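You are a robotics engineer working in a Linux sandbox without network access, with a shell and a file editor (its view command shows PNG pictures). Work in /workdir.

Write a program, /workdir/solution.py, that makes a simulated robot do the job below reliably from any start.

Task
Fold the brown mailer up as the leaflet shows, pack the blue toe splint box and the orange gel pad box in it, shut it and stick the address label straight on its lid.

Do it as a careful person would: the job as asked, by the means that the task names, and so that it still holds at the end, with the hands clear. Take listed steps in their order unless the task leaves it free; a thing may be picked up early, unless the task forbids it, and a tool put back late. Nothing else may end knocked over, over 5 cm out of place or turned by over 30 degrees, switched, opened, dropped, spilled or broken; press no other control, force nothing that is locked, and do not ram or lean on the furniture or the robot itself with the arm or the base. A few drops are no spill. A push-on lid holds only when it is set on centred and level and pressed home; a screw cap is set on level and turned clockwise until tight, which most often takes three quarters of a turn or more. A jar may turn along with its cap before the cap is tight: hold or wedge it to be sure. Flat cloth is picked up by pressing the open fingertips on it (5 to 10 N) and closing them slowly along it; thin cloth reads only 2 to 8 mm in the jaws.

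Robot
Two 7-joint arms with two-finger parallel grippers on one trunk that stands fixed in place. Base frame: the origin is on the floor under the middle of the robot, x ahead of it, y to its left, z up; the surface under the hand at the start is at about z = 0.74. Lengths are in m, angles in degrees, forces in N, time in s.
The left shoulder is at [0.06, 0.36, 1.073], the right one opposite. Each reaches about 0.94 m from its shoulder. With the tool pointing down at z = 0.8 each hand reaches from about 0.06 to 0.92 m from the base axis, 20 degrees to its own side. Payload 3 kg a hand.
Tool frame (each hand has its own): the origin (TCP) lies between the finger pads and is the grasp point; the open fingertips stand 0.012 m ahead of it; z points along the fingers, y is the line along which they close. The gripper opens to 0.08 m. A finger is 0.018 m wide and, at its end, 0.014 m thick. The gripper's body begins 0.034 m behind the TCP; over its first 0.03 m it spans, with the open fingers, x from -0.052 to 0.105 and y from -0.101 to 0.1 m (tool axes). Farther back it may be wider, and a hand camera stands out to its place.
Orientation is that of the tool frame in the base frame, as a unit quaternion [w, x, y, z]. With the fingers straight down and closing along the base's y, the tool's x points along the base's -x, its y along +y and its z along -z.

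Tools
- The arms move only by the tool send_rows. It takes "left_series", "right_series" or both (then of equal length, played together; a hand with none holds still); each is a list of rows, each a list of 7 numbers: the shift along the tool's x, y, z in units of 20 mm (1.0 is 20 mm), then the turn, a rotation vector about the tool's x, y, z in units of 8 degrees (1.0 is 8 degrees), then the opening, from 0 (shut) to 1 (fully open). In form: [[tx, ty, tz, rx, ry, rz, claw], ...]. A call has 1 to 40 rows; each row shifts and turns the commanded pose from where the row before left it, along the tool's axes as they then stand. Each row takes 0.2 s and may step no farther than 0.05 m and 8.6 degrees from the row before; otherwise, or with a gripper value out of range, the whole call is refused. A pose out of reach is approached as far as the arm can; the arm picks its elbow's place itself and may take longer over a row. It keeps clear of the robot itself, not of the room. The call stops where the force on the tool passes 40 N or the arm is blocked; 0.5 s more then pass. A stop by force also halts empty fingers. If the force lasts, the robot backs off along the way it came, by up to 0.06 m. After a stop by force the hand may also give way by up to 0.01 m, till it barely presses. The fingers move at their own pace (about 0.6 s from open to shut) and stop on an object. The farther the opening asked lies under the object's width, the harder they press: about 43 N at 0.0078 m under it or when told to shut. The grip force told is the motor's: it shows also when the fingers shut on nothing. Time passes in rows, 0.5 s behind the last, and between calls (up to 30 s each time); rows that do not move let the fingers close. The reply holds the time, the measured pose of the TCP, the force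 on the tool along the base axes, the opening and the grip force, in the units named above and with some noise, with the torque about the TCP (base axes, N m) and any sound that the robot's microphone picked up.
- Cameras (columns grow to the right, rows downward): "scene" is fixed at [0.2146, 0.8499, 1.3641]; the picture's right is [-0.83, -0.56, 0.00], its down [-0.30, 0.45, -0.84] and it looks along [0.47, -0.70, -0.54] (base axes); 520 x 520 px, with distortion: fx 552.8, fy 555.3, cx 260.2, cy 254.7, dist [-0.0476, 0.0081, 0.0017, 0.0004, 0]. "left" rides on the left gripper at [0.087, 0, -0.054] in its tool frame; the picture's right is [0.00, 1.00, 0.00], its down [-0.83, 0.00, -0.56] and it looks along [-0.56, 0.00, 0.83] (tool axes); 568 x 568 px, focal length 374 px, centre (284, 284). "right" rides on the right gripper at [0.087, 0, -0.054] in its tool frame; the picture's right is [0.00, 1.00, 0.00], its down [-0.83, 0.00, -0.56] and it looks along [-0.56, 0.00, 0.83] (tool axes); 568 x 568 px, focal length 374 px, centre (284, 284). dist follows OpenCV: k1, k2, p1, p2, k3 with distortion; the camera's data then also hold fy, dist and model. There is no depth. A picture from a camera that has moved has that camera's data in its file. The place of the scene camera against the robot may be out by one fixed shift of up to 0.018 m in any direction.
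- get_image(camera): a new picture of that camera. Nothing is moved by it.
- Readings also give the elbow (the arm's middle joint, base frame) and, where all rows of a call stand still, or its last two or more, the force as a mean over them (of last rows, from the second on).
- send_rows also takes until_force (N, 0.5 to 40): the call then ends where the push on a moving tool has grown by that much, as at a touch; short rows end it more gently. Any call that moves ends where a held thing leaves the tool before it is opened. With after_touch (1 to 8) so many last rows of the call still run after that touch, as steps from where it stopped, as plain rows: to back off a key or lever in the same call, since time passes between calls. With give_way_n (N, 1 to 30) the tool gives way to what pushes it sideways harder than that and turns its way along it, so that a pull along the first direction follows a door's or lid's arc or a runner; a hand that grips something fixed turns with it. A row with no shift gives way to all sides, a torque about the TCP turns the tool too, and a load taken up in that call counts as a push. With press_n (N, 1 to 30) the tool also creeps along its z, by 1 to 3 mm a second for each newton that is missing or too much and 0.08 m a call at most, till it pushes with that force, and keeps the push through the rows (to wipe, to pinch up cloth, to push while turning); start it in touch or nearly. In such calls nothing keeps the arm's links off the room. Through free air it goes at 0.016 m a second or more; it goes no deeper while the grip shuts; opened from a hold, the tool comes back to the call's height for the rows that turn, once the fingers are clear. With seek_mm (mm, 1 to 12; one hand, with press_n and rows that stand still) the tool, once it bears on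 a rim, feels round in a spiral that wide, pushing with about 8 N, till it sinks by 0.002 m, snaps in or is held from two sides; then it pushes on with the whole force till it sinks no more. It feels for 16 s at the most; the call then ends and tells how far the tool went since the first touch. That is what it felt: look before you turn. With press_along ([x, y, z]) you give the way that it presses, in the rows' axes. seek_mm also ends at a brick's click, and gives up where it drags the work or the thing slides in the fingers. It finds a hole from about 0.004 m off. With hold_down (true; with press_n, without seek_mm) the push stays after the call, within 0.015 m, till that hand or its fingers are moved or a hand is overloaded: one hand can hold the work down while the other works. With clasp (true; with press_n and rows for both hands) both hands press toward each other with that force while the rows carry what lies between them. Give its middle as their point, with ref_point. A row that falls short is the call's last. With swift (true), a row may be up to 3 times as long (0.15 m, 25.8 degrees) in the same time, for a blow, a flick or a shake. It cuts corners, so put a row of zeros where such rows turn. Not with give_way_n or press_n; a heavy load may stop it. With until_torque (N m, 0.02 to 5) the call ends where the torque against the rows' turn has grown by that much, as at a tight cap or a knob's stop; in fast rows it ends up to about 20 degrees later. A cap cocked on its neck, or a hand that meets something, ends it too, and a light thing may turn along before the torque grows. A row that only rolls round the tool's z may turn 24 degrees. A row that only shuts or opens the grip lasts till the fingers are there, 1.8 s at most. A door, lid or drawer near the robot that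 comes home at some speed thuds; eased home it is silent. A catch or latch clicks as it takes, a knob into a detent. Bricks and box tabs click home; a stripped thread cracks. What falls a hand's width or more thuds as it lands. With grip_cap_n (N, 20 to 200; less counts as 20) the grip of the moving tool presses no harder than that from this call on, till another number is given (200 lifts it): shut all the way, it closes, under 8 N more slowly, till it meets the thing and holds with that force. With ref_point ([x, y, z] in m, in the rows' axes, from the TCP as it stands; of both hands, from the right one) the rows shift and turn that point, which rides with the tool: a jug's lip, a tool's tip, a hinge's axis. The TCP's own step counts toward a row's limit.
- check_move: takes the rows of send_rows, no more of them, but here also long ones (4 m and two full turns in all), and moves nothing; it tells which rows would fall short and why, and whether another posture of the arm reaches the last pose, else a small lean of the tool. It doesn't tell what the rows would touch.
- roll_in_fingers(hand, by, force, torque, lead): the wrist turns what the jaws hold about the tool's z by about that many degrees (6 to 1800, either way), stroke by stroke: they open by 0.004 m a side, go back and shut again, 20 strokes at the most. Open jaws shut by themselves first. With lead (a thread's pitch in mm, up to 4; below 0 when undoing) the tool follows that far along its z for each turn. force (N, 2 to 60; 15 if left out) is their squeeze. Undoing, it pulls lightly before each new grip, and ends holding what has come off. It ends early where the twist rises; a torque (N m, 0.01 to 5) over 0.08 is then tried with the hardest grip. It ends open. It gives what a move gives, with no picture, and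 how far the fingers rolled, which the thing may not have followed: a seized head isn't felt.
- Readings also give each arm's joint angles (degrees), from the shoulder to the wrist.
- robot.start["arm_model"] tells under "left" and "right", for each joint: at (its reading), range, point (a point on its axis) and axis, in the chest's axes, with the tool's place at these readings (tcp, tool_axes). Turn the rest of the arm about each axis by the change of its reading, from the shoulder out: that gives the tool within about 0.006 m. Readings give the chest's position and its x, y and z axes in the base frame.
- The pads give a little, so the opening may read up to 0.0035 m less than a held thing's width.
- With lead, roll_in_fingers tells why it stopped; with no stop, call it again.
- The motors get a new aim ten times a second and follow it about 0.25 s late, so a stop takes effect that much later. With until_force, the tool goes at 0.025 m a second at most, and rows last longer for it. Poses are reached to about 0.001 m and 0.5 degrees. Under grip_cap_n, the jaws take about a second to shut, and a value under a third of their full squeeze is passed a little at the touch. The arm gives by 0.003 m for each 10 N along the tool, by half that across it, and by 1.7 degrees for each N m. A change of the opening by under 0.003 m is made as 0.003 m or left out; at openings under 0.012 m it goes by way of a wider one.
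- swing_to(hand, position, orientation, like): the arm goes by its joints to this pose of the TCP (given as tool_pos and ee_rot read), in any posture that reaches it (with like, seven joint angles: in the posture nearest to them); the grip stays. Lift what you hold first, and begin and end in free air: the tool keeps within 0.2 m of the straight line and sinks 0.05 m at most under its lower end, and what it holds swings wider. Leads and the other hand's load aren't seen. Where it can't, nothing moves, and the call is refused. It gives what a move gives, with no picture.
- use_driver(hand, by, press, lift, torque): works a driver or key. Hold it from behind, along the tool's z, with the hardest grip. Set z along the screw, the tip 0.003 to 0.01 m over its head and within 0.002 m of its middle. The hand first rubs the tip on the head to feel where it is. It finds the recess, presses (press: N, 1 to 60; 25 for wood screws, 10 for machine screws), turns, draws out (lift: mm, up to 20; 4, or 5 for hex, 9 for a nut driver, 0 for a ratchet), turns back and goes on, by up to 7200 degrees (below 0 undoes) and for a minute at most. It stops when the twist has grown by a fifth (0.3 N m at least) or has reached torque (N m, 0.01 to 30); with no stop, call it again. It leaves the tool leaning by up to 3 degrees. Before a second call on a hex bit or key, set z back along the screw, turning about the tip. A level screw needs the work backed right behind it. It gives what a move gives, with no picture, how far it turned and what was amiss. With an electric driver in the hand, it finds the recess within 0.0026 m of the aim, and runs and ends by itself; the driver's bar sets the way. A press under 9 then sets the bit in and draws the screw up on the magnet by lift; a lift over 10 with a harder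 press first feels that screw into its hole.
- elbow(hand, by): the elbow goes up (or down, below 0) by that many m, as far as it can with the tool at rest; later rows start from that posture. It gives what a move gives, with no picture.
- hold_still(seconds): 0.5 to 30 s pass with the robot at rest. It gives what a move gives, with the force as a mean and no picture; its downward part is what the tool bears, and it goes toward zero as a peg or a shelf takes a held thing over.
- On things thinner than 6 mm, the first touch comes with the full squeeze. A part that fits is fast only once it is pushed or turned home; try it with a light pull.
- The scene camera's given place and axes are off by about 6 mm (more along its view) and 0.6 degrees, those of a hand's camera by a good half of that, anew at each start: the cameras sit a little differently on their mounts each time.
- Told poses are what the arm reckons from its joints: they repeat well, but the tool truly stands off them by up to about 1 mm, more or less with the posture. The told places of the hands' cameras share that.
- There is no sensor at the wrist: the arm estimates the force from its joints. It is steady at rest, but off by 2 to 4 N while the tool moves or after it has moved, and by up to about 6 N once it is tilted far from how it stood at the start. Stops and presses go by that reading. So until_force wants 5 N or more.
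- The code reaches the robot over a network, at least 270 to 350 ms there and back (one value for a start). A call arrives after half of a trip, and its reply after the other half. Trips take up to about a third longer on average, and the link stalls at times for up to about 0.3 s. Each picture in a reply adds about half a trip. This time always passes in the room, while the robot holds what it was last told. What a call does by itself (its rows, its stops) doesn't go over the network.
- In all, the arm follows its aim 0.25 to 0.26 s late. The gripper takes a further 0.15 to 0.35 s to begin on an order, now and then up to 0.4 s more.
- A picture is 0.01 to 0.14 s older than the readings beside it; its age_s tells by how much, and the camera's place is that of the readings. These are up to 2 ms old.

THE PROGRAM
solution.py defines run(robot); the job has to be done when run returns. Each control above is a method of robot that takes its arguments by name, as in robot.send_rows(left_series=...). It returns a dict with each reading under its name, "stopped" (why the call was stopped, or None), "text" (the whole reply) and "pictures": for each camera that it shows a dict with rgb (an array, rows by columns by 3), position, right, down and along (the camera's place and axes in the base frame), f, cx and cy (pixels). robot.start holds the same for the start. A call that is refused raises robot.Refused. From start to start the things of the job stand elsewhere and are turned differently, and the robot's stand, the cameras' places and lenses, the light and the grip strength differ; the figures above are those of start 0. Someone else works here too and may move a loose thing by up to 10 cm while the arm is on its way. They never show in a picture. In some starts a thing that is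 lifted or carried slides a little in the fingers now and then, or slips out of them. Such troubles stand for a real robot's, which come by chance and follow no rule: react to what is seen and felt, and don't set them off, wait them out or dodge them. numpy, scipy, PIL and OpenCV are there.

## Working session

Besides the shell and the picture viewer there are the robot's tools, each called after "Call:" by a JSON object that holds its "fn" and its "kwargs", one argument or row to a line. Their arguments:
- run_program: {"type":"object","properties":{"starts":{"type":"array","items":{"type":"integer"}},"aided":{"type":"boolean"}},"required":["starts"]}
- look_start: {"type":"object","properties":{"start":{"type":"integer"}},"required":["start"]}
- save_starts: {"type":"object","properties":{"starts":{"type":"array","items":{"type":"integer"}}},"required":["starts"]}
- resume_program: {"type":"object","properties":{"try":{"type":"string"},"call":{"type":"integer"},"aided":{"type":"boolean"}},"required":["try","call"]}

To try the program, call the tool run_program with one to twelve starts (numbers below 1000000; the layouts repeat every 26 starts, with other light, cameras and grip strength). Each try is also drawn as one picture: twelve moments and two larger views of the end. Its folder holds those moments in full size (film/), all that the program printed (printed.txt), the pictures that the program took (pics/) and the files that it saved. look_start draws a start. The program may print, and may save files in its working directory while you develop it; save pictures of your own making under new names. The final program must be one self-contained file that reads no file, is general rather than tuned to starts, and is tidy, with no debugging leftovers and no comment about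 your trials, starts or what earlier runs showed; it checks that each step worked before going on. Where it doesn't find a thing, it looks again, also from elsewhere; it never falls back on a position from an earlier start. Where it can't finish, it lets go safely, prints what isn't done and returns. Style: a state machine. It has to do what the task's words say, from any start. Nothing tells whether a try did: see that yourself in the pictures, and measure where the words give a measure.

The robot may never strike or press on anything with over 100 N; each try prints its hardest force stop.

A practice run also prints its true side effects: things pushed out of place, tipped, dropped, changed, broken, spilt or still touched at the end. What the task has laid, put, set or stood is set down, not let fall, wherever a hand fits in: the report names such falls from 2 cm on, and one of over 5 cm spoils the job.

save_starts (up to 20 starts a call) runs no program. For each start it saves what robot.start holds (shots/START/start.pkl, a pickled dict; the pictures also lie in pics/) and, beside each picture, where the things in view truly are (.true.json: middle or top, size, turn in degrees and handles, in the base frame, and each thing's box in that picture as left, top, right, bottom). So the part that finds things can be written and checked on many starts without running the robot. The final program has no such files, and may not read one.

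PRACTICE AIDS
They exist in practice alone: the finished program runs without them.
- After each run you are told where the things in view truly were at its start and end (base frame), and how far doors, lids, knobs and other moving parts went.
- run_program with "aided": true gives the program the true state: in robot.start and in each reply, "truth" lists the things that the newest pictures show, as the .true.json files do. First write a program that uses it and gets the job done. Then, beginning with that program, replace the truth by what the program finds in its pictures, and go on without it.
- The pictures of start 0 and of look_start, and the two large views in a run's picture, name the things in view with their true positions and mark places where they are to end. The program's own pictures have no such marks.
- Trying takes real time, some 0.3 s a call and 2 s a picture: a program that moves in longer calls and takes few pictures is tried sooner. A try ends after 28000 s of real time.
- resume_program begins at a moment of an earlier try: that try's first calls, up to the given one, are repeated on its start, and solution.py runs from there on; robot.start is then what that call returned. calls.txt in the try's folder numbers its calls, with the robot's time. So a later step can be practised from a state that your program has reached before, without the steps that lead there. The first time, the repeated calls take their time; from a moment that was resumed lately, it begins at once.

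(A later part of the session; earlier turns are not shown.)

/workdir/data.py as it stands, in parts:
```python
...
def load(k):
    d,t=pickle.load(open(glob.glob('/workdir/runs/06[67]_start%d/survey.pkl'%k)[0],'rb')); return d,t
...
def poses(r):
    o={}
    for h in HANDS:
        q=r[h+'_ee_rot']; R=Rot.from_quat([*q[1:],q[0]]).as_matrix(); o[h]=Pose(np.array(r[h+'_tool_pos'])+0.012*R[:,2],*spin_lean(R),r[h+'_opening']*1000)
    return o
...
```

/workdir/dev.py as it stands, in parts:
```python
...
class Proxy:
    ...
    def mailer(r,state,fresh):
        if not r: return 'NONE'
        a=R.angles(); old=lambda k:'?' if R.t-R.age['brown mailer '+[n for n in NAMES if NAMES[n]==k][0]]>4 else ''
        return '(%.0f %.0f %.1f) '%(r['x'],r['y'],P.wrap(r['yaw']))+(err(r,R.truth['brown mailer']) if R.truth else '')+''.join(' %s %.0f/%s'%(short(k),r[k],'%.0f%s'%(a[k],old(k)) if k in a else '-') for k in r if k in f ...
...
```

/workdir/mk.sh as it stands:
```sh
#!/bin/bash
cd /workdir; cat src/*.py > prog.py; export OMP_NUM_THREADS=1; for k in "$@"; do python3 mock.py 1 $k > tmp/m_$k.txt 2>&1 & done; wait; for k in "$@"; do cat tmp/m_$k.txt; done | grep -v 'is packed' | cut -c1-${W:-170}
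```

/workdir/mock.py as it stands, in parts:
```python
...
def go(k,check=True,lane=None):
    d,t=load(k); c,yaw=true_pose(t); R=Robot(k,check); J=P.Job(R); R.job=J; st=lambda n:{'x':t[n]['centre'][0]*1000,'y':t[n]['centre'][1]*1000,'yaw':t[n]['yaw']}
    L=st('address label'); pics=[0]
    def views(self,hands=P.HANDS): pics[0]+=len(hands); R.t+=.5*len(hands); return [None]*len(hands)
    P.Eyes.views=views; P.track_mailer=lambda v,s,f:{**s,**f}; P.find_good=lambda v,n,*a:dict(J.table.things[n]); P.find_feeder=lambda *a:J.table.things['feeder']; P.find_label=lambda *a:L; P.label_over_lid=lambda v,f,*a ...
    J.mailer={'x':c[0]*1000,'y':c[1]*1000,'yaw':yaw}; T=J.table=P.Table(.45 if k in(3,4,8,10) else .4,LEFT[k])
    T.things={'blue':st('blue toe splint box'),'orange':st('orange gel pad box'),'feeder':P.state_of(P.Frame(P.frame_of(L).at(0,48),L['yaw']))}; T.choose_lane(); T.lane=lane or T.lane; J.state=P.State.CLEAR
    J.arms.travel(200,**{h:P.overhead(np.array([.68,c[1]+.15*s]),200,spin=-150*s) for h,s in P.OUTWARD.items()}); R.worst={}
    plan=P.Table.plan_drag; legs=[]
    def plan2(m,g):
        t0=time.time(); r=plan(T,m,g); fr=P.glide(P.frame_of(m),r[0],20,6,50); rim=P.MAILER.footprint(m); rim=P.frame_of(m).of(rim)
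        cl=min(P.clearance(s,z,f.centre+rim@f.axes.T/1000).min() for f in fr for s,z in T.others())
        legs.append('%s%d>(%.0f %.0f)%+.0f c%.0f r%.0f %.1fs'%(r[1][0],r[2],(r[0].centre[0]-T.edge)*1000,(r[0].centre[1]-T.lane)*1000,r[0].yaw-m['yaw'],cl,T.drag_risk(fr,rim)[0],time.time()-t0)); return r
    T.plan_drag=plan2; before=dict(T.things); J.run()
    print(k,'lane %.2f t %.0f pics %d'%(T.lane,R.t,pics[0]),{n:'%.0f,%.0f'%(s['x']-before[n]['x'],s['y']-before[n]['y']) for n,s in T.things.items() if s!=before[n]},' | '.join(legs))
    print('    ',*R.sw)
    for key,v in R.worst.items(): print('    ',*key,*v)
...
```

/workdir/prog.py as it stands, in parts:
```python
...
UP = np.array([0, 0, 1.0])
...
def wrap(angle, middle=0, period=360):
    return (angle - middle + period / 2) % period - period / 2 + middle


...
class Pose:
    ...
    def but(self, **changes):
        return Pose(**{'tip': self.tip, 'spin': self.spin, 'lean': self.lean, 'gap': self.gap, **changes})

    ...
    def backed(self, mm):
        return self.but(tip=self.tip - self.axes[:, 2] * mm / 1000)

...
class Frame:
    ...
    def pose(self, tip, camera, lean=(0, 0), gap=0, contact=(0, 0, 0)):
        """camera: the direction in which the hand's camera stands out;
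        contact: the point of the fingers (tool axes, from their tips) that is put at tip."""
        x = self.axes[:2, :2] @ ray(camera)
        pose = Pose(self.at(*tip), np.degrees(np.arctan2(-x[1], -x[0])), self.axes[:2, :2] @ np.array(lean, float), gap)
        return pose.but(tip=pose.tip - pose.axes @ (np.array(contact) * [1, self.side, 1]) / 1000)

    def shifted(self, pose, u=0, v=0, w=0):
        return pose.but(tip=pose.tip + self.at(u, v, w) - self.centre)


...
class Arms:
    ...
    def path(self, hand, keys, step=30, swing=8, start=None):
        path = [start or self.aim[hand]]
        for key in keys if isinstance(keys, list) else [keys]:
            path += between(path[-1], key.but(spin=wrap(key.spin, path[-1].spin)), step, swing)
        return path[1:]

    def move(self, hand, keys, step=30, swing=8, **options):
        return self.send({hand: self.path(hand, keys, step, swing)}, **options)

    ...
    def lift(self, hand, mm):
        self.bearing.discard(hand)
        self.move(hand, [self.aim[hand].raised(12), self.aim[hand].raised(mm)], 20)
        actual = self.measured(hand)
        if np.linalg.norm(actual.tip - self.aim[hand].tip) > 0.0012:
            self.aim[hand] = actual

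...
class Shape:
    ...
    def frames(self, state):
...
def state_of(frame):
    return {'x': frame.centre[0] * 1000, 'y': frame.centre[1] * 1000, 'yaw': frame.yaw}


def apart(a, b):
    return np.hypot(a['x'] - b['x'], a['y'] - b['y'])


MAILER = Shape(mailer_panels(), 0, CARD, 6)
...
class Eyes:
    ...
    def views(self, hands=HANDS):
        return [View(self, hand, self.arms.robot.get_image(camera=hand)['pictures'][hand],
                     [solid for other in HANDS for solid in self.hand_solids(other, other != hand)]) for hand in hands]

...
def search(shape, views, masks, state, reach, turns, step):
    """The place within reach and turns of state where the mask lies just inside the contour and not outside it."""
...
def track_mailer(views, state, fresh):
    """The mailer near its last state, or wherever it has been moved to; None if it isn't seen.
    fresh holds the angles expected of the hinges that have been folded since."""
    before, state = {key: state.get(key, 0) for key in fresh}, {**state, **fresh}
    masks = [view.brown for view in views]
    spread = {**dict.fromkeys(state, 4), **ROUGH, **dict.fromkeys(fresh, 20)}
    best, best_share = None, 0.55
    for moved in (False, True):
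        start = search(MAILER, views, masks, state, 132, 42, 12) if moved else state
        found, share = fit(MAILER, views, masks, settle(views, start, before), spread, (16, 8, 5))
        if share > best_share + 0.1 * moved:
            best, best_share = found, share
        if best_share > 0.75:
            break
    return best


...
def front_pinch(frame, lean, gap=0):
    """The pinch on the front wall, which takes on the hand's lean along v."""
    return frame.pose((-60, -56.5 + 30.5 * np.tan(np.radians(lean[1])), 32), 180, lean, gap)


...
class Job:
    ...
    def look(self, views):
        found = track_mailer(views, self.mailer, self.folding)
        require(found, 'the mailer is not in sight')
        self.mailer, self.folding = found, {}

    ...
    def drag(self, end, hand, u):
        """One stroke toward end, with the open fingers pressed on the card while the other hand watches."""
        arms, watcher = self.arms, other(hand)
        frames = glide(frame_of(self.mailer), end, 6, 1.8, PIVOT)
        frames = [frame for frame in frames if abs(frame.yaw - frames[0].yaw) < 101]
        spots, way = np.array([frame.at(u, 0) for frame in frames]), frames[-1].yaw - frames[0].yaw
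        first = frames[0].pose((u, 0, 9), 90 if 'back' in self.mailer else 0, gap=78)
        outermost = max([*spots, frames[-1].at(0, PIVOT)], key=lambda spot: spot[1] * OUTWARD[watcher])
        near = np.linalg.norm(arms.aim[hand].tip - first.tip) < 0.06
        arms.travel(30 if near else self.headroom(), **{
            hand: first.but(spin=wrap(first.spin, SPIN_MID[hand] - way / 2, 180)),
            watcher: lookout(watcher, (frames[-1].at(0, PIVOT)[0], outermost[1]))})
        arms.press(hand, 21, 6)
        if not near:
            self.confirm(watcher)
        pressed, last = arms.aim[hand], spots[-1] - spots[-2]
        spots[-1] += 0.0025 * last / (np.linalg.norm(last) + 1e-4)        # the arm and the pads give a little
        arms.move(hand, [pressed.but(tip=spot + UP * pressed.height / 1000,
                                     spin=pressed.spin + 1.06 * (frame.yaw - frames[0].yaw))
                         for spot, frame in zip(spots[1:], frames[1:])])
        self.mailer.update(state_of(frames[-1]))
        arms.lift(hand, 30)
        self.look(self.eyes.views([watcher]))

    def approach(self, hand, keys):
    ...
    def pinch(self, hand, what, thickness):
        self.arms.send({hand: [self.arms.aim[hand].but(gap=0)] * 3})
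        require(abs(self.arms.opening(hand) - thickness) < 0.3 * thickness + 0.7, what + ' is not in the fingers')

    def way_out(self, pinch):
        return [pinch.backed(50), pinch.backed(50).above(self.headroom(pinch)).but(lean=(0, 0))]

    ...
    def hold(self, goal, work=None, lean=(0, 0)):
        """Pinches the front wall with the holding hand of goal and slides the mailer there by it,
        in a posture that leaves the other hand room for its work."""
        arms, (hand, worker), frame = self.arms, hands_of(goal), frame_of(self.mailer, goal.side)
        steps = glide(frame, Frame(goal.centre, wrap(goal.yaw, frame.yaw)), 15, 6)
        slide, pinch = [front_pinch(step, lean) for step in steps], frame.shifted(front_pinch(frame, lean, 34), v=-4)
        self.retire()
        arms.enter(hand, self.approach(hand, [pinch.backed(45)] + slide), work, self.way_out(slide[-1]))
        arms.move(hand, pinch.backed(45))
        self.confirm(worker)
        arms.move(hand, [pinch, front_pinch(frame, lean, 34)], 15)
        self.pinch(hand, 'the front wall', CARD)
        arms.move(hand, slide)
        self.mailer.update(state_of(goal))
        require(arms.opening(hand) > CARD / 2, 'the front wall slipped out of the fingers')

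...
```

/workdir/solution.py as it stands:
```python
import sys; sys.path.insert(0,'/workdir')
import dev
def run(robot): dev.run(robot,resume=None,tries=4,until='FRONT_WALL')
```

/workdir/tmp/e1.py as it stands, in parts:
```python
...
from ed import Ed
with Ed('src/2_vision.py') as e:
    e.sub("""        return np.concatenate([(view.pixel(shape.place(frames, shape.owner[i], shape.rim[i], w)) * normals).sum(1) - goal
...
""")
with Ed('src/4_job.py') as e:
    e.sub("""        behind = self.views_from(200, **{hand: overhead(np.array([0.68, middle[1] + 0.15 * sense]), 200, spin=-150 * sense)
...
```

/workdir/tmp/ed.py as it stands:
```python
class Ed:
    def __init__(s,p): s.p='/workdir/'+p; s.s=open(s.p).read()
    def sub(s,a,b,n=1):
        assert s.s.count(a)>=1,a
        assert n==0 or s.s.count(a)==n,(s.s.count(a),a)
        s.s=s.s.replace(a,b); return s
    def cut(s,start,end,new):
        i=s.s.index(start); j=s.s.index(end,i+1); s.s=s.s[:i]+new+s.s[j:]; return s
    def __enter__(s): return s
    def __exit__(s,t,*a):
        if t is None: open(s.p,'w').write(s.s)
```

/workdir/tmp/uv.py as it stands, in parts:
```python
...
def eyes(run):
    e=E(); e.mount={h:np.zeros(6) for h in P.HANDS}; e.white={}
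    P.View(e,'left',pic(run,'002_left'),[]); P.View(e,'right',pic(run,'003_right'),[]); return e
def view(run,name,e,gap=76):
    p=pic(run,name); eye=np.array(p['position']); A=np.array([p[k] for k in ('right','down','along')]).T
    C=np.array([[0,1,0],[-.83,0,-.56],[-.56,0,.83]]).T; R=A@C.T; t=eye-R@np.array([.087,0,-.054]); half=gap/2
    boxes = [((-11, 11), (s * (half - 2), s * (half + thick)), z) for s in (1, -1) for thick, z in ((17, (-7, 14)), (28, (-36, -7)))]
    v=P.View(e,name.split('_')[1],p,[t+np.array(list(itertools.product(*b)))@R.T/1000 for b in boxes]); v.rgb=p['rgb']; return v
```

View /workdir/tmp/a.png

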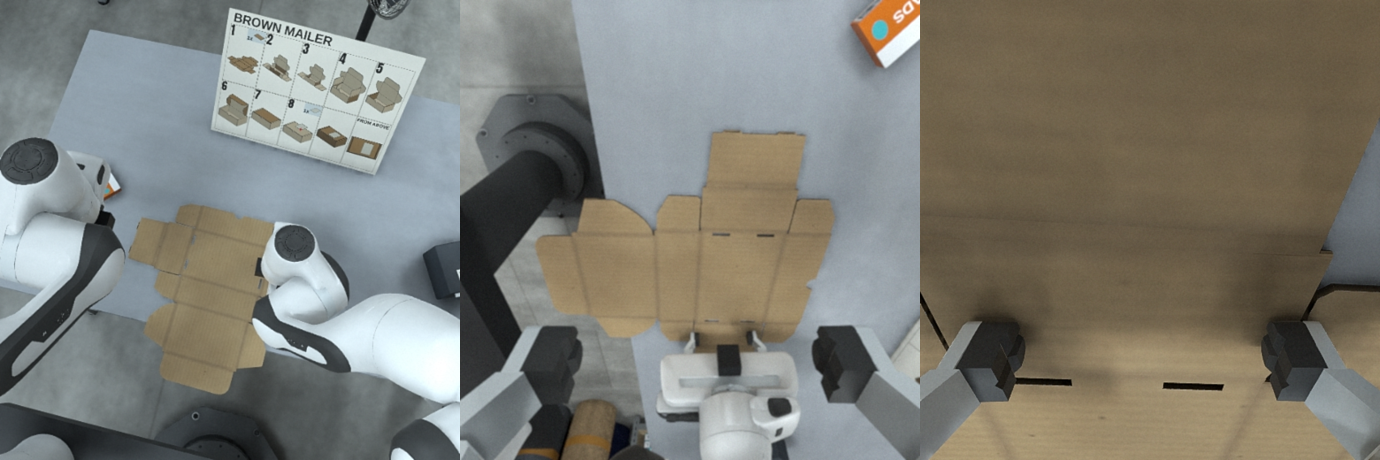

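```bash
cd /workdir; python3 - <<'EOF'
import sys; sys.path.insert(0,'tmp')
from ed import Ed
with Ed('src/2_vision.py') as e:
    e.sub('''    """The mailer near its last state, or wherever it has been moved to; None if it isn't seen.
    fresh holds the angles expected of the hinges that have been folded since."""''',
'''    """The mailer at its last state, near it or, given more than two views, anywhere; None if it isn't seen.
    fresh holds the angles expected of the hinges that have been folded since."""''')
    e.sub('''    for moved in (False, True):
        start = search(MAILER, views, masks, state, 132, 42, 12) if moved else state
''','''    for reach, turns in [(0, 0), (132, 42)] + [(264, 180)] * (len(views) > 2):
        start = search(MAILER, views, masks, state, reach, turns, 12) if reach else state
''')
    e.sub('best_share + 0.1 * moved:','best_share + 0.1 * (reach > 0):')
with Ed('src/4_job.py') as e:
    e.sub('''        arms.move(hand, [pressed.but(tip=spot + UP * pressed.height / 1000,
                                     spin=pressed.spin + 1.06 * (frame.yaw - frames[0].yaw))
                         for spot, frame in zip(spots[1:], frames[1:])])
        self.mailer.update(state_of(frames[-1]))
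        arms.lift(hand, 30)
        self.look(self.eyes.views([watcher]))
''','''        self.slide(hand, [pressed.but(tip=spot + UP * pressed.height / 1000,
                                      spin=pressed.spin + 1.06 * (frame.yaw - frames[0].yaw))
                          for spot, frame in zip(spots[1:], frames[1:])], frames[1:])
        arms.lift(hand, 30)
        self.look(self.eyes.views([watcher]))

    def slide(self, hand, poses, frames):
        """Takes the mailer along through its frames, and notes how far it has come even if the hand is stopped."""
        try:
            self.arms.move(hand, poses)
        finally:
            reached = cdist([self.arms.aim[hand].tip], [pose.tip for pose in poses]).argmin()
            self.mailer.update(state_of(frames[reached]))
''')
    e.sub('''        slide, pinch = [front_pinch(step, lean) for step in steps], frame.shifted(front_pinch(frame, lean, 34), v=-4)
''','''        poses, pinch = [front_pinch(step, lean) for step in steps], frame.shifted(front_pinch(frame, lean, 34), v=-4)
''')
    e.sub('''[pinch.backed(45)] + slide), work, self.way_out(slide[-1]))''','''[pinch.backed(45)] + poses), work, self.way_out(poses[-1]))''')
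    e.sub('''        arms.move(hand, slide)
        self.mailer.update(state_of(goal))
''','''        self.slide(hand, poses, steps)
''')
EOF
cat src/*.py > prog.py; awk 'length>120' prog.py | wc -l
sed -i 's/P.find_good=lambda/P.lies_at=lambda *a:True; P.find_good=lambda/' mock.py
python3 - <<'EOF'
import sys,pickle,time; sys.path.insert(0,'/workdir'); sys.path.insert(0,'/workdir/tmp')
import prog as P, vv, numpy as np
def looks(run):
    o=open('/workdir/runs/%s/looks.pkl'%run,'rb')
    while True:
        try: yield pickle.load(o)
        except EOFError: return
V=[vv.view('092_start13',i) for i in range(16,22)]
t=time.time(); print(P.track_mailer(V,{'x':633,'y':-125,'yaw':42.3},{}),round(time.time()-t,1))
# folded states, wrongly believed far off
L=[l for l in looks('085_start34') if l[0]=='track_mailer' and len(l[1])==2]
for name,ids,a,r in L[3::2]:
    V=[vv.view('085_start34',i) for i in ids]*2
    wrong={**r,'x':r['x']+60,'y':r['y']-150,'yaw':r['yaw']+90}
    f=P.track_mailer(V,wrong,{}); print(ids,f and (round(P.apart(f,r),1),round(P.wrap(f['yaw']-r['yaw']),1)))
EOF
./mk.sh 9 1 | head -40
```

```text
0
{'x': np.float64(572.9944872494495), 'y': np.float64(88.85297386580467), 'yaw': np.float64(87.83819614373724)} 7.2
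[32, 33] (np.float64(0.0), np.float64(0.0))
[38, 39] (np.float64(0.0), np.float64(-0.0))
[44, 45] (np.float64(0.0), np.float64(-0.0))
[50, 51] (np.float64(0.0), np.float64(-0.0))
[63, 64] (np.float64(0.0), np.float64(-0.0))
[74, 75] (np.float64(0.3), np.float64(-180.0))
Traceback (most recent call last):
  File "/workdir/mock.py", line 100, in <module>
    for k in sys.argv[2:]: go(int(k.split(':')[0]),sys.argv[1]=='1',float((k+':0').split(':')[1]))
                           ~~^^^^^^^^^^^^^^^^^^^^^^^^^^^^^^^^^^^^^^^^^^^^^^^^^^^^^^^^^^^^^^^^^^^^^
  File "/workdir/mock.py", line 89, in go
    T.plan_drag=plan2; before=dict(T.things); J.run()
                                              ~~~~~^^
  File "/workdir/prog.py", line 1130, in run
    self.step()
    ~~~~~~~~~^^
  File "/workdir/prog.py", line 1142, in step
    self.state, self.tries = getattr(self, self.state.name.lower())(), 0
                             ~~~~~~~~~~~~~~~~~~~~~~~~~~~~~~~~~~~~~~^^
  File "/workdir/prog.py", line 1514, in left_ears
    self.fold_ears(-1)
    ~~~~~~~~~~~~~~^^^^
  File "/workdir/prog.py", line 1497, in fold_ears
    self.hold(frame, sum(ways['front ear'], []), (-22, -4))       # leaning out, so that the ear clears the base
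    ~~~~~~~~~^^^^^^^^^^^^^^^^^^^^^^^^^^^^^^^^^^^^^^^^^^^^^^
  File "/workdir/prog.py", line 1485, in hold
    arms.move(hand, pinch.backed(45))
    ~~~~~~~~~^^^^^^^^^^^^^^^^^^^^^^^^
  File "/workdir/prog.py", line 297, in move
    return self.send({hand: self.path(hand, keys, step, swing)}, **options)
           ~~~~~~~~~^^^^^^^^^^^^^^^^^^^^^^^^^^^^^^^^^^^^^^^^^^^^^^^^^^^^^^^
  File "/workdir/prog.py", line 266, in send
    self.note(self.robot.send_rows(**{h + '_series': self.rows(h, p) for h, p in part.items()}, **options))
              ~~~~~~~~~~~~~~~~~~~~^^^^^^^^^^^^^^^^^^^^^^^^^^^^^^^^^^^^^^^^^^^^^^^^^^^^^^^^^^^^^^^^^^^^^^^^
  File "/workdir/mock.py", line 37, in send_rows
    if s.check and (i%2 or i==n-1): s.clear(S)
                                    ~~~~~~~^^^
  File "/workdir/mock.py", line 56, in clear
    if s.job.mailer.get('back') and not s.sliding():
                                        ~~~~~~~~~^^
  File "/workdir/mock.py", line 63, in sliding
    if f.f_code.co_name=='move' and f.f_back.f_code.co_name=='hold' and f.f_locals['keys'] is f.f_back.f_locals['slide']: return True
                                                                                              ~~~~~~~~~~~~~~~~~^^^^^^^^^
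KeyError: "local variable ''slide'' is not defined"
Traceback (most recent call last):
  File "/workdir/mock.py", line 100, in <module>
```

```bash
cd /workdir; sed -i "s/if f.f_code.co_name=='move' and f.f_back.f_code.co_name=='hold' and f.f_locals\['keys'\] is f.f_back.f_locals\['slide'\]: return True/if f.f_code.co_name=='slide': return True/" mock.py; ./mk.sh 9 1 | head -30; grep -c "is packed" tmp/m_9.txt tmp/m_1.txt; cat src/*.py > prog.py; cp prog.py solution.py; cp prog.py tmp/prog_093.py; diff tmp/prog_091.py solution.py; grep -n "open(\|pickle\|truth\|TEST\|start [0-9]" solution.py
```

```text
9 lane 0.10 t 960 pics 57 {'blue': '11,8'} l124>(51 52)+0 c55 r29 0.3s | l124>(155 0)+171 c68 r0 0.0s | l124>(155 0)+71 c83 r0 0.0s | l124>(32 0)-90 c83 r0 0.0s
     WIl0 WIr-0 WIr16 WIl8 WIl0 WIr-0 WIl21 WIr-1 WIl0 WIr-0 TUl0 TUr-0 TUr12 TUl44 TUl0 TUr-0 BAr32 BAl10 BAl0 BAr-0 FRl8 FRr-24 FRl0 FRr-0 LEr54 LEl1 LEl0 LEl-2 LEl0 LE
     WINGS limit left 7 10,-5,8,167,68,27,-136 100
     WINGS AA 51 r.wrist/l6 L17,26,8,145,-22,10,-44 R54,27,-4,131,55,32,-90 151
     FRONT_WALL left lid 6 cam 331
     LEFT_EARS HH 10 body/block 415
     RIGHT_EARS HH 10 block/body 485
     RIGHT_WALL AA 55 r.bump/w L-15,23,37,149,38,14,-123 R79,25,-34,128,26,33,40 589
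     PACK_BLUE left lid 6 fing+ 731
     PACK_ORANGE left lid 6 fing+ 765
     SHUT AA 53 l.body/w L8,8,13,141,63,35,-35 R29,46,5,98,78,35,-124 824
     LABEL right lid 4 pad- 912
1 lane 0.10 t 927 pics 55 {} l-124>(85 108)+0 c101 r152 0.3s | l-124>(155 0)-107 c104 r0 0.0s | l124>(155 0)-7 c104 r0 0.0s | l124>(32 0)-90 c97 r0 0.0s
     WIl0 WIr-0 WIr16 WIl8 WIl0 WIr-0 WIl21 WIr-1 WIl0 WIr-0 TUl0 TUr-0 TUr12 TUl44 TUl0 TUr-0 BAr32 BAl10 BAl0 BAr-0 FRl8 FRr-24 FRl0 FRr-0 LEr54 LEl1 LEl0 LEl-2 LEl0 LE
     WINGS AA 44 r.block/l6 L42,26,-8,115,5,40,-58 R3,-4,25,131,2,53,-63 41
     WINGS limit left 7 10,-5,8,167,68,27,-136 71
     FRONT_WALL left lid 6 cam 302
     LEFT_EARS HH 10 body/block 386
     RIGHT_EARS HH 10 block/body 456
     RIGHT_WALL AA 55 r.bump/w L-15,23,37,149,38,14,-123 R79,25,-34,128,26,33,40 560
     PACK_BLUE left lid 6 fing+ 699
     PACK_ORANGE left lid 6 fing+ 730
     SHUT AA 53 l.body/w L8,8,13,141,63,35,-35 R29,46,5,98,78,35,-124 789
     LABEL right lid 4 pad+ 879
     DAB sw right low -22 pad- 926
     DAB sw right lid 7 body 926
     DAB sw right feeder 27 cam 926
tmp/m_9.txt:1
tmp/m_1.txt:1
700c700
<     """The mailer near its last state, or wherever it has been moved to; None if it isn't seen.
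---
>     """The mailer at its last state, near it or, given more than two views, anywhere; None if it isn't seen.
706,707c706,707
<     for moved in (False, True):
<         start = search(MAILER, views, masks, state, 132, 42, 12) if moved else state
---
>     for reach, turns in [(0, 0), (132, 42)] + [(264, 180)] * (len(views) > 2):
>         start = search(MAILER, views, masks, state, reach, turns, 12) if reach else state
709c709
<         if share > best_share + 0.1 * moved:
---
>         if share > best_share + 0.1 * (reach > 0):
1339,1342c1339,1341
<         arms.move(hand, [pressed.but(tip=spot + UP * pressed.height / 1000,
<                                      spin=pressed.spin + 1.06 * (frame.yaw - frames[0].yaw))
<                          for spot, frame in zip(spots[1:], frames[1:])])
<         self.mailer.update(state_of(frames[-1]))
---
>         self.slide(hand, [pressed.but(tip=spot + UP * pressed.height / 1000,
>                                       spin=pressed.spin + 1.06 * (frame.yaw - frames[0].yaw))
>                           for spot, frame in zip(spots[1:], frames[1:])], frames[1:])
1345a1345,1352
>     def slide(self, hand, poses, frames):
>         """Takes the mailer along through its frames, and notes how far it has come even if the hand is stopped."""
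>         try:
>             self.arms.move(hand, poses)
>         finally:
>             reached = cdist([self.arms.aim[hand].tip], [pose.tip for pose in poses]).argmin()
>             self.mailer.update(state_of(frames[reached]))
> 
1475c1482
<         slide, pinch = [front_pinch(step, lean) for step in steps], frame.shifted(front_pinch(frame, lean, 34), v=-4)
---
>         poses, pinch = [front_pinch(step, lean) for step in steps], frame.shifted(front_pinch(frame, lean, 34), v=-4)
1477c1484
<         arms.enter(hand, self.approach(hand, [pinch.backed(45)] + slide), work, self.way_out(slide[-1]))
---
>         arms.enter(hand, self.approach(hand, [pinch.backed(45)] + poses), work, self.way_out(poses[-1]))
1482,1483c1489
<         arms.move(hand, slide)
<         self.mailer.update(state_of(goal))
---
>         self.slide(hand, poses, steps)
```

Call:
{"fn": "run_program", "kwargs": {
  "starts": [25,1001,2004,3007,4010,5013,6016,7019,8022,9025,10028,11031],
  "aided": false
}}

```text
start 25: the program ran to its end; ended at 1014 s after 437 calls; force stops 0; side effects: none; picture: runs/093_start25/film.png
truly, at the start (base frame, m): brown mailer middle [0.6, 0.144, 0.742], turned -79.0 degrees; blue toe splint box middle [0.555, 0.468, 0.749], turned 45.0 degrees; brown mailer inside top [0.604, 0.145, 0.743], turned -79.0 degrees; orange gel pad box middle [0.671, 0.433, 0.748], turned 169.0 degrees; address label middle [0.755, -0.191, 0.815], turned -126.0 degrees; label feeder middle [0.79, -0.216, 0.777], turned -126.0 degrees; brown mailer right inner wall middle [0.638, -0.043, 0.741], turned to 0.0 degrees (shut 90.0, open 0.0); brown mailer right wall top middle [0.631, -0.011, 0.742], turned to 0.0 degrees (shut 90.0, open 0.0); brown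 mailer left inner wall middle [0.563, 0.331, 0.742], turned to -0.0 degrees (shut 90.0, open 0.0); brown mailer right outer wall middle [0.625, 0.022, 0.742], turned to -0.0 degrees (shut 90.0, open 0.0); brown mailer left wall top middle [0.569, 0.299, 0.742], turned to -0.0 degrees (shut 90.0, open 0.0); brown mailer right back ear middle [0.707, 0.048, 0.742], turned to -0.0 degrees (shut 90.0, open 0.0); brown mailer left front ear middle [0.494, 0.24, 0.741], turned to 0.0 degrees (shut 90.0, open 0.0); brown mailer right front ear middle [0.539, 0.015, 0.742], turned to -0.0 degrees (shut 90.0, open 0.0); brown mailer left outer wall middle [0.576, 0.266, 0.742], turned to 0.0 degrees (shut 90.0, open 0.0); brown mailer right lid wing middle [0.791, 0.076, 0.742], turned to -0.0 degrees (shut 90.0, open 0.0)
truly, at the end (base frame, m): brown mailer middle [0.524, 0.097, 0.741], turned 1.0 degrees; address label middle [0.525, 0.1, 0.802], turned 1.0 degrees; brown mailer front wall middle [0.525, 0.04, 0.772], turned to 89.3 degrees (shut 90.0, open 0.0); brown mailer tuck flap middle [0.525, 0.043, 0.771], turned to 88.3 degrees (shut 90.0, open 0.0); brown mailer lid middle [0.524, 0.097, 0.8], turned to 91.3 degrees (shut 90.0, open 0.0); brown mailer left wall top middle [0.434, 0.095, 0.803], turned to 88.3 degrees (shut 90.0, open 0.0); brown mailer right wall top middle [0.614, 0.099, 0.803], turned to 87.3 degrees (shut 90.0, open 0.0); brown mailer left lid wing middle [0.442, 0.096, 0.778], turned to 89.0 degrees (shut 90.0, open 0.0); brown mailer right lid wing middle [0.606, 0.099, 0.778], turned to 89.0 degrees (shut 90.0, open 0.0); brown mailer left inner wall middle [0.438, 0.095, 0.773], turned to 91.0 degrees (shut 90.0, open 0.0); brown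 mailer left outer wall middle [0.431, 0.095, 0.772], turned to 89.5 degrees (shut 90.0, open 0.0); brown mailer right inner wall middle [0.61, 0.099, 0.773], turned to 92.0 degrees (shut 90.0, open 0.0); brown mailer right outer wall middle [0.618, 0.099, 0.772], turned to 89.6 degrees (shut 90.0, open 0.0); brown mailer back wall middle [0.523, 0.153, 0.772], turned to 91.1 degrees (shut 90.0, open 0.0); label feeder middle [0.79, -0.216, 0.777], turned -126.0 degrees
truly, parts that move: brown mailer right inner wall turns from 90 (shut) to 0 (open) degrees: 0 at the start, 0 to 120.8 on the way, 92 at the end; brown mailer right wall top turns from 90 (shut) to 0 (open) degrees: 0 at the start, 0 to 90.4 on the way, 87.3 at the end; brown mailer left inner wall turns from 90 (shut) to 0 (open) degrees: -0 at the start, -0 to 108.4 on the way, 91 at the end; brown mailer right outer wall turns from 90 (shut) to 0 (open) degrees: -0 at the start, -0 to 90.4 on the way, 89.6 at the end; brown mailer left wall top turns from 90 (shut) to 0 (open) degrees: -0 at the start, -0 to 99.1 on the way, 88.3 at the end; brown mailer right back ear turns from 90 (shut) to 0 (open) degrees: -0 at the start, -69.8 to 134.9 on the way, 89.5 at the end; brown mailer left front ear turns from 90 (shut) to 0 (open) degrees: 0 at the start, 0 to 148.6 on the way, 89.5 at the end; brown mailer right front ear turns from 90 (shut) to 0 (open) degrees: -0 at the start, -0 to 149 on the way, 89.5 at the end
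The mailer is packed, shut and labelled.

start 1001: the program ran to its end; ended at 1028 s after 461 calls; force stops 0; side effects: none; picture: runs/093_start1001/film.png
truly, at the start (base frame, m): brown mailer middle [0.634, -0.123, 0.741], turned 43.0 degrees; blue toe splint box middle [0.528, 0.401, 0.749], turned 87.0 degrees; brown mailer inside top [0.631, -0.12, 0.743], turned 43.0 degrees; orange gel pad box middle [0.533, 0.207, 0.748], turned -133.0 degrees; address label middle [0.625, -0.446, 0.815], turned -66.0 degrees; brown mailer left front ear middle [0.607, -0.264, 0.741], turned to -0.0 degrees (shut 90.0, open 0.0); brown mailer left outer wall middle [0.542, -0.207, 0.741], turned to -0.0 degrees (shut 90.0, open 0.0); brown mailer left wall top middle [0.517, -0.23, 0.741], turned to 0.0 degrees (shut 90.0, open 0.0); brown mailer left inner wall middle [0.493, -0.253, 0.741], turned to 0.0 degrees (shut 90.0, open 0.0); brown mailer right lid wing middle [0.593, 0.075, 0.741], turned to 0.0 degrees (shut 90.0, open 0.0); label feeder middle [0.664, -0.429, 0.777], turned -66.0 degrees; brown mailer front wall middle [0.692, -0.187, 0.741], turned to 0.0 degrees (shut 90.0, open 0.0); brown mailer left back ear middle [0.491, -0.138, 0.741], turned to 0.0 degrees (shut 90.0, open 0.0); brown mailer tuck flap middle [0.462, 0.064, 0.741], turned to -0.0 degrees (shut 90.0, open 0.0); brown mailer back wall middle [0.575, -0.059, 0.741], turned to -0.0 degrees (shut 90.0, open 0.0); brown mailer right back ear middle [0.66, 0.017, 0.741], turned to 0.0 degrees (shut 90.0, open 0.0)
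truly, at the end (base frame, m): brown mailer middle [0.526, 0.101, 0.741], turned 0.0 degrees; address label middle [0.526, 0.103, 0.802], turned 0.0 degrees; brown mailer front wall middle [0.526, 0.045, 0.772], turned to 89.3 degrees (shut 90.0, open 0.0); brown mailer tuck flap middle [0.526, 0.048, 0.771], turned to 88.2 degrees (shut 90.0, open 0.0); brown mailer lid middle [0.526, 0.102, 0.8], turned to 91.3 degrees (shut 90.0, open 0.0); brown mailer right wall top middle [0.616, 0.101, 0.803], turned to 86.5 degrees (shut 90.0, open 0.0); brown mailer left wall top middle [0.436, 0.102, 0.803], turned to 89.1 degrees (shut 90.0, open 0.0); brown mailer right lid wing middle [0.608, 0.102, 0.778], turned to 89.0 degrees (shut 90.0, open 0.0); brown mailer left lid wing middle [0.444, 0.102, 0.778], turned to 89.0 degrees (shut 90.0, open 0.0); brown mailer right inner wall middle [0.612, 0.101, 0.773], turned to 92.8 degrees (shut 90.0, open 0.0); brown mailer left inner wall middle [0.44, 0.102, 0.773], turned to 90.2 degrees (shut 90.0, open 0.0); brown mailer right outer wall middle [0.619, 0.101, 0.772], turned to 89.6 degrees (shut 90.0, open 0.0); brown mailer left outer wall middle [0.432, 0.102, 0.772], turned to 89.5 degrees (shut 90.0, open 0.0); brown mailer back wall middle [0.526, 0.157, 0.772], turned to 91.1 degrees (shut 90.0, open 0.0)
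truly, parts that move: brown mailer left front ear turns from 90 (shut) to 0 (open) degrees: -0 at the start, -0 to 148.9 on the way, 89.5 at the end; brown mailer left outer wall turns from 90 (shut) to 0 (open) degrees: -0 at the start, -0.5 to 90.4 on the way, 89.5 at the end; brown mailer left wall top turns from 90 (shut) to 0 (open) degrees: 0 at the start, 0 to 98.7 on the way, 89.1 at the end; brown mailer left inner wall turns from 90 (shut) to 0 (open) degrees: 0 at the start, 0 to 108.5 on the way, 90.2 at the end; brown mailer right lid wing turns from 90 (shut) to 0 (open) degrees: 0 at the start, 0 to 148.6 on the way, 89 at the end; brown mailer front wall turns from 90 (shut) to 0 (open) degrees: 0 at the start, 0 to 131.8 on the way, 89.3 at the end; brown mailer left back ear turns from 90 (shut) to 0 (open) degrees: 0 at the start, -71.7 to 137.9 on the way, 89.5 at the end; brown mailer tuck flap turns from 90 (shut) to 0 (open) degrees: -0 at the start, -0 to 161.2 on the way, 88.2 at the end
Could not move the two boxes out of the way: the blue box has moved.
The mailer is packed, shut and labelled.

start 2004: the program ran to its end; ended at 1015 s after 437 calls; force stops 0; side effects: none; picture: runs/093_start2004/film.png
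truly, at the start (base frame, m): brown mailer middle [0.518, 0.1, 0.741], turned -105.0 degrees; blue toe splint box middle [0.509, 0.435, 0.749], turned -101.0 degrees; brown mailer inside top [0.522, 0.099, 0.743], turned -105.0 degrees; orange gel pad box middle [0.677, 0.452, 0.748], turned 94.0 degrees; address label middle [0.557, -0.3, 0.815], turned -86.0 degrees; brown mailer left inner wall middle [0.568, 0.285, 0.741], turned to 0.0 degrees (shut 90.0, open 0.0); brown mailer left wall top middle [0.56, 0.253, 0.741], turned to 0.0 degrees (shut 90.0, open 0.0); brown mailer left outer wall middle [0.551, 0.22, 0.741], turned to -0.0 degrees (shut 90.0, open 0.0); brown mailer right lid wing middle [0.658, -0.046, 0.741], turned to 0.0 degrees (shut 90.0, open 0.0); brown mailer right back ear middle [0.571, -0.033, 0.741], turned to 0.0 degrees (shut 90.0, open 0.0); label feeder middle [0.6, -0.297, 0.777], turned -86.0 degrees; brown mailer left front ear middle [0.466, 0.234, 0.741], turned to -0.0 degrees (shut 90.0, open 0.0); brown mailer left back ear middle [0.631, 0.189, 0.741], turned to 0.0 degrees (shut 90.0, open 0.0); brown mailer right inner wall middle [0.468, -0.084, 0.741], turned to 0.0 degrees (shut 90.0, open 0.0); brown mailer right wall top middle [0.477, -0.052, 0.741], turned to 0.0 degrees (shut 90.0, open 0.0); brown mailer right outer wall middle [0.486, -0.019, 0.741], turned to -0.0 degrees (shut 90.0, open 0.0)
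truly, at the end (base frame, m): brown mailer middle [0.526, 0.098, 0.741], turned 1.0 degrees; address label middle [0.525, 0.1, 0.802], turned 1.0 degrees; brown mailer front wall middle [0.527, 0.041, 0.772], turned to 89.3 degrees (shut 90.0, open 0.0); brown mailer tuck flap middle [0.527, 0.044, 0.771], turned to 88.3 degrees (shut 90.0, open 0.0); brown mailer lid middle [0.526, 0.099, 0.8], turned to 91.3 degrees (shut 90.0, open 0.0); brown mailer left wall top middle [0.436, 0.097, 0.803], turned to 88.8 degrees (shut 90.0, open 0.0); brown mailer right wall top middle [0.616, 0.099, 0.803], turned to 86.0 degrees (shut 90.0, open 0.0); brown mailer left lid wing middle [0.443, 0.098, 0.778], turned to 89.0 degrees (shut 90.0, open 0.0); brown mailer right lid wing middle [0.608, 0.1, 0.778], turned to 89.0 degrees (shut 90.0, open 0.0); brown mailer left inner wall middle [0.439, 0.097, 0.773], turned to 90.5 degrees (shut 90.0, open 0.0); brown mailer right inner wall middle [0.612, 0.099, 0.773], turned to 93.3 degrees (shut 90.0, open 0.0); brown mailer left outer wall middle [0.432, 0.097, 0.772], turned to 89.5 degrees (shut 90.0, open 0.0); brown mailer right outer wall middle [0.619, 0.099, 0.772], turned to 89.6 degrees (shut 90.0, open 0.0); brown mailer back wall middle [0.525, 0.154, 0.772], turned to 91.1 degrees (shut 90.0, open 0.0); label feeder middle [0.6, -0.297, 0.777], turned -86.0 degrees
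truly, parts that move: brown mailer left inner wall turns from 90 (shut) to 0 (open) degrees: 0 at the start, 0 to 105.9 on the way, 90.5 at the end; brown mailer left wall top turns from 90 (shut) to 0 (open) degrees: 0 at the start, 0 to 98.9 on the way, 88.8 at the end; brown mailer left outer wall turns from 90 (shut) to 0 (open) degrees: -0 at the start, -0.3 to 90.4 on the way, 89.5 at the end; brown mailer right lid wing turns from 90 (shut) to 0 (open) degrees: 0 at the start, 0 to 149.5 on the way, 89 at the end; brown mailer right back ear turns from 90 (shut) to 0 (open) degrees: 0 at the start, -72.9 to 134.9 on the way, 89.5 at the end; brown mailer left front ear turns from 90 (shut) to 0 (open) degrees: -0 at the start, -0 to 149.2 on the way, 89.5 at the end; brown mailer left back ear turns from 90 (shut) to 0 (open) degrees: 0 at the start, -72.9 to 139.3 on the way, 89.5 at the end; brown mailer right inner wall turns from 90 (shut) to 0 (open) degrees: 0 at the start, 0 to 120.7 on the way, 93.3 at the end
The mailer is packed, shut and labelled.

start 3007: the program ran to its end; ended at 1081 s after 475 calls; force stops 0; side effects: none; picture: runs/093_start3007/film.png
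truly, at the start (base frame, m): brown mailer middle [0.583, -0.058, 0.741], turned -25.0 degrees; blue toe splint box middle [0.596, 0.433, 0.749], turned 87.0 degrees; brown mailer inside top [0.585, -0.054, 0.743], turned -25.0 degrees; orange gel pad box middle [0.727, 0.37, 0.748], turned 132.0 degrees; address label middle [0.612, -0.318, 0.815], turned -84.0 degrees; brown mailer front wall middle [0.546, -0.136, 0.741], turned to 0.0 degrees (shut 90.0, open 0.0); brown mailer right front ear middle [0.65, -0.184, 0.741], turned to -0.0 degrees (shut 90.0, open 0.0); label feeder middle [0.655, -0.313, 0.777], turned -84.0 degrees; brown mailer right outer wall middle [0.695, -0.111, 0.741], turned to -0.0 degrees (shut 90.0, open 0.0); brown mailer left front ear middle [0.442, -0.086, 0.741], turned to -0.0 degrees (shut 90.0, open 0.0); brown mailer right wall top middle [0.726, -0.125, 0.741], turned to 0.0 degrees (shut 90.0, open 0.0); brown mailer right inner wall middle [0.756, -0.14, 0.741], turned to 0.0 degrees (shut 90.0, open 0.0); brown mailer left outer wall middle [0.471, -0.004, 0.741], turned to -0.0 degrees (shut 90.0, open 0.0); brown mailer back wall middle [0.62, 0.021, 0.741], turned to -0.0 degrees (shut 90.0, open 0.0); brown mailer right back ear middle [0.723, -0.029, 0.741], turned to 0.0 degrees (shut 90.0, open 0.0); brown mailer left wall top middle [0.44, 0.01, 0.741], turned to -0.0 degrees (shut 90.0, open 0.0)
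truly, at the end (base frame, m): brown mailer middle [0.524, 0.094, 0.741], turned 1.0 degrees; address label middle [0.524, 0.096, 0.802], turned 2.0 degrees; brown mailer front wall middle [0.525, 0.037, 0.772], turned to 89.3 degrees (shut 90.0, open 0.0); brown mailer tuck flap middle [0.525, 0.04, 0.771], turned to 88.3 degrees (shut 90.0, open 0.0); brown mailer lid middle [0.524, 0.094, 0.8], turned to 91.3 degrees (shut 90.0, open 0.0); brown mailer left wall top middle [0.434, 0.092, 0.803], turned to 89.4 degrees (shut 90.0, open 0.0); brown mailer right wall top middle [0.614, 0.095, 0.803], turned to 86.0 degrees (shut 90.0, open 0.0); brown mailer left lid wing middle [0.442, 0.093, 0.778], turned to 89.0 degrees (shut 90.0, open 0.0); brown mailer right lid wing middle [0.607, 0.096, 0.778], turned to 89.0 degrees (shut 90.0, open 0.0); brown mailer left inner wall middle [0.438, 0.092, 0.773], turned to 89.9 degrees (shut 90.0, open 0.0); brown mailer right inner wall middle [0.611, 0.095, 0.773], turned to 93.3 degrees (shut 90.0, open 0.0); brown mailer left outer wall middle [0.431, 0.092, 0.772], turned to 89.5 degrees (shut 90.0, open 0.0); brown mailer right outer wall middle [0.618, 0.095, 0.772], turned to 89.6 degrees (shut 90.0, open 0.0); brown mailer back wall middle [0.523, 0.15, 0.772], turned to 91.1 degrees (shut 90.0, open 0.0); label feeder middle [0.655, -0.313, 0.777], turned -84.0 degrees
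truly, parts that move: brown mailer front wall turns from 90 (shut) to 0 (open) degrees: 0 at the start, 0 to 134 on the way, 89.3 at the end; brown mailer right front ear turns from 90 (shut) to 0 (open) degrees: -0 at the start, -0 to 151.3 on the way, 89.5 at the end; brown mailer right outer wall turns from 90 (shut) to 0 (open) degrees: -0 at the start, -0 to 90.4 on the way, 89.6 at the end; brown mailer left front ear turns from 90 (shut) to 0 (open) degrees: -0 at the start, -0 to 151.9 on the way, 89.5 at the end; brown mailer right wall top turns from 90 (shut) to 0 (open) degrees: 0 at the start, -0.1 to 89.1 on the way, 86 at the end; brown mailer right inner wall turns from 90 (shut) to 0 (open) degrees: 0 at the start, 0 to 119.9 on the way, 93.3 at the end; brown mailer left outer wall turns from 90 (shut) to 0 (open) degrees: -0 at the start, -0.4 to 90.4 on the way, 89.5 at the end; brown mailer back wall turns from 90 (shut) to 0 (open) degrees: -0 at the start, -0 to 158.5 on the way, 91.1 at the end
Could not pack the toe splint box: the blue box has moved.
The mailer is packed, shut and labelled.

start 4010: the program ran to its end; ended at 1026 s after 463 calls; force stops 0; side effects: none; picture: runs/093_start4010/film.png
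truly, at the start (base frame, m): brown mailer middle [0.719, 0.047, 0.741], turned 95.0 degrees; blue toe splint box middle [0.546, 0.271, 0.749], turned -33.0 degrees; brown mailer inside top [0.715, 0.046, 0.743], turned 95.0 degrees; orange gel pad box middle [0.773, 0.339, 0.748], turned 51.0 degrees; address label middle [0.73, -0.329, 0.815], turned -58.0 degrees; brown mailer left back ear middle [0.643, -0.075, 0.741], turned to 0.0 degrees (shut 90.0, open 0.0); brown mailer left inner wall middle [0.735, -0.144, 0.741], turned to 0.0 degrees (shut 90.0, open 0.0); brown mailer left wall top middle [0.732, -0.111, 0.741], turned to 0.0 degrees (shut 90.0, open 0.0); brown mailer left lid wing middle [0.555, -0.072, 0.741], turned to 0.0 degrees (shut 90.0, open 0.0); label feeder middle [0.766, -0.306, 0.777], turned -58.0 degrees; brown mailer right lid wing middle [0.538, 0.136, 0.741], turned to 0.0 degrees (shut 90.0, open 0.0); brown mailer right back ear middle [0.624, 0.154, 0.741], turned to 0.0 degrees (shut 90.0, open 0.0); brown mailer left outer wall middle [0.729, -0.077, 0.741], turned to -0.0 degrees (shut 90.0, open 0.0); brown mailer right inner wall middle [0.703, 0.237, 0.741], turned to 0.0 degrees (shut 90.0, open 0.0); brown mailer right wall top middle [0.706, 0.204, 0.741], turned to 0.0 degrees (shut 90.0, open 0.0); brown mailer right outer wall middle [0.709, 0.17, 0.741], turned to -0.0 degrees (shut 90.0, open 0.0)
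truly, at the end (base frame, m): brown mailer middle [0.527, 0.096, 0.741], turned 0.0 degrees; address label middle [0.526, 0.097, 0.802], turned 0.0 degrees; brown mailer front wall middle [0.527, 0.039, 0.772], turned to 89.3 degrees (shut 90.0, open 0.0); brown mailer tuck flap middle [0.527, 0.042, 0.771], turned to 88.2 degrees (shut 90.0, open 0.0); brown mailer lid middle [0.527, 0.096, 0.8], turned to 91.3 degrees (shut 90.0, open 0.0); brown mailer right wall top middle [0.617, 0.096, 0.803], turned to 86.2 degrees (shut 90.0, open 0.0); brown mailer left wall top middle [0.436, 0.096, 0.803], turned to 88.3 degrees (shut 90.0, open 0.0); brown mailer left lid wing middle [0.444, 0.097, 0.778], turned to 89.0 degrees (shut 90.0, open 0.0); brown mailer right lid wing middle [0.609, 0.097, 0.778], turned to 89.0 degrees (shut 90.0, open 0.0); brown mailer right inner wall middle [0.613, 0.096, 0.773], turned to 93.1 degrees (shut 90.0, open 0.0); brown mailer left inner wall middle [0.44, 0.096, 0.773], turned to 91.0 degrees (shut 90.0, open 0.0); brown mailer left outer wall middle [0.433, 0.096, 0.772], turned to 89.5 degrees (shut 90.0, open 0.0); brown mailer right outer wall middle [0.62, 0.096, 0.772], turned to 89.6 degrees (shut 90.0, open 0.0); brown mailer back wall middle [0.527, 0.152, 0.772], turned to 91.1 degrees (shut 90.0, open 0.0); label feeder middle [0.766, -0.306, 0.777], turned -58.0 degrees
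truly, parts that move: brown mailer left back ear turns from 90 (shut) to 0 (open) degrees: 0 at the start, -70.6 to 134.7 on the way, 89.5 at the end; brown mailer left inner wall turns from 90 (shut) to 0 (open) degrees: 0 at the start, 0 to 107.8 on the way, 91 at the end; brown mailer left wall top turns from 90 (shut) to 0 (open) degrees: 0 at the start, 0 to 98.7 on the way, 88.3 at the end; brown mailer left lid wing turns from 90 (shut) to 0 (open) degrees: 0 at the start, 0 to 150 on the way, 89 at the end; brown mailer right lid wing turns from 90 (shut) to 0 (open) degrees: 0 at the start, 0 to 149.6 on the way, 89 at the end; brown mailer right back ear turns from 90 (shut) to 0 (open) degrees: 0 at the start, -70.6 to 130.5 on the way, 89.5 at the end; brown mailer left outer wall turns from 90 (shut) to 0 (open) degrees: -0 at the start, -0.3 to 90.4 on the way, 89.5 at the end; brown mailer right inner wall turns from 90 (shut) to 0 (open) degrees: 0 at the start, 0 to 123.9 on the way, 93.1 at the end
Could not pack the gel pad box: the orange box has moved.
The mailer is packed, shut and labelled.

start 5013: the program ran to its end; ended at 829 s after 354 calls; force stops 1, the hardest at 40 N; side effects: none; picture: runs/093_start5013/film.png
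truly, at the start (base frame, m): brown mailer middle [0.655, 0.093, 0.741], turned 46.0 degrees; blue toe splint box middle [0.625, 0.429, 0.749], turned 152.0 degrees; brown mailer inside top [0.652, 0.096, 0.743], turned 46.0 degrees; orange gel pad box middle [0.778, 0.336, 0.748], turned 172.0 degrees; address label middle [0.716, -0.289, 0.815], turned -118.0 degrees; brown mailer right lid wing middle [0.605, 0.289, 0.741], turned to 0.0 degrees (shut 90.0, open 0.0); brown mailer tuck flap middle [0.474, 0.271, 0.741], turned to -0.0 degrees (shut 90.0, open 0.0); brown mailer right back ear middle [0.675, 0.235, 0.741], turned to 0.0 degrees (shut 90.0, open 0.0); brown mailer lid middle [0.532, 0.214, 0.741], turned to -0.0 degrees (shut 90.0, open 0.0); brown mailer left front ear middle [0.636, -0.049, 0.741], turned to -0.0 degrees (shut 90.0, open 0.0); brown mailer left inner wall middle [0.521, -0.043, 0.741], turned to 0.0 degrees (shut 90.0, open 0.0); brown mailer left wall top middle [0.544, -0.02, 0.741], turned to 0.0 degrees (shut 90.0, open 0.0); brown mailer left outer wall middle [0.568, 0.004, 0.741], turned to -0.0 degrees (shut 90.0, open 0.0); brown mailer back wall middle [0.593, 0.154, 0.741], turned to -0.0 degrees (shut 90.0, open 0.0); brown mailer right wall top middle [0.766, 0.205, 0.741], turned to 0.0 degrees (shut 90.0, open 0.0); brown mailer right outer wall middle [0.742, 0.181, 0.741], turned to -0.0 degrees (shut 90.0, open 0.0)
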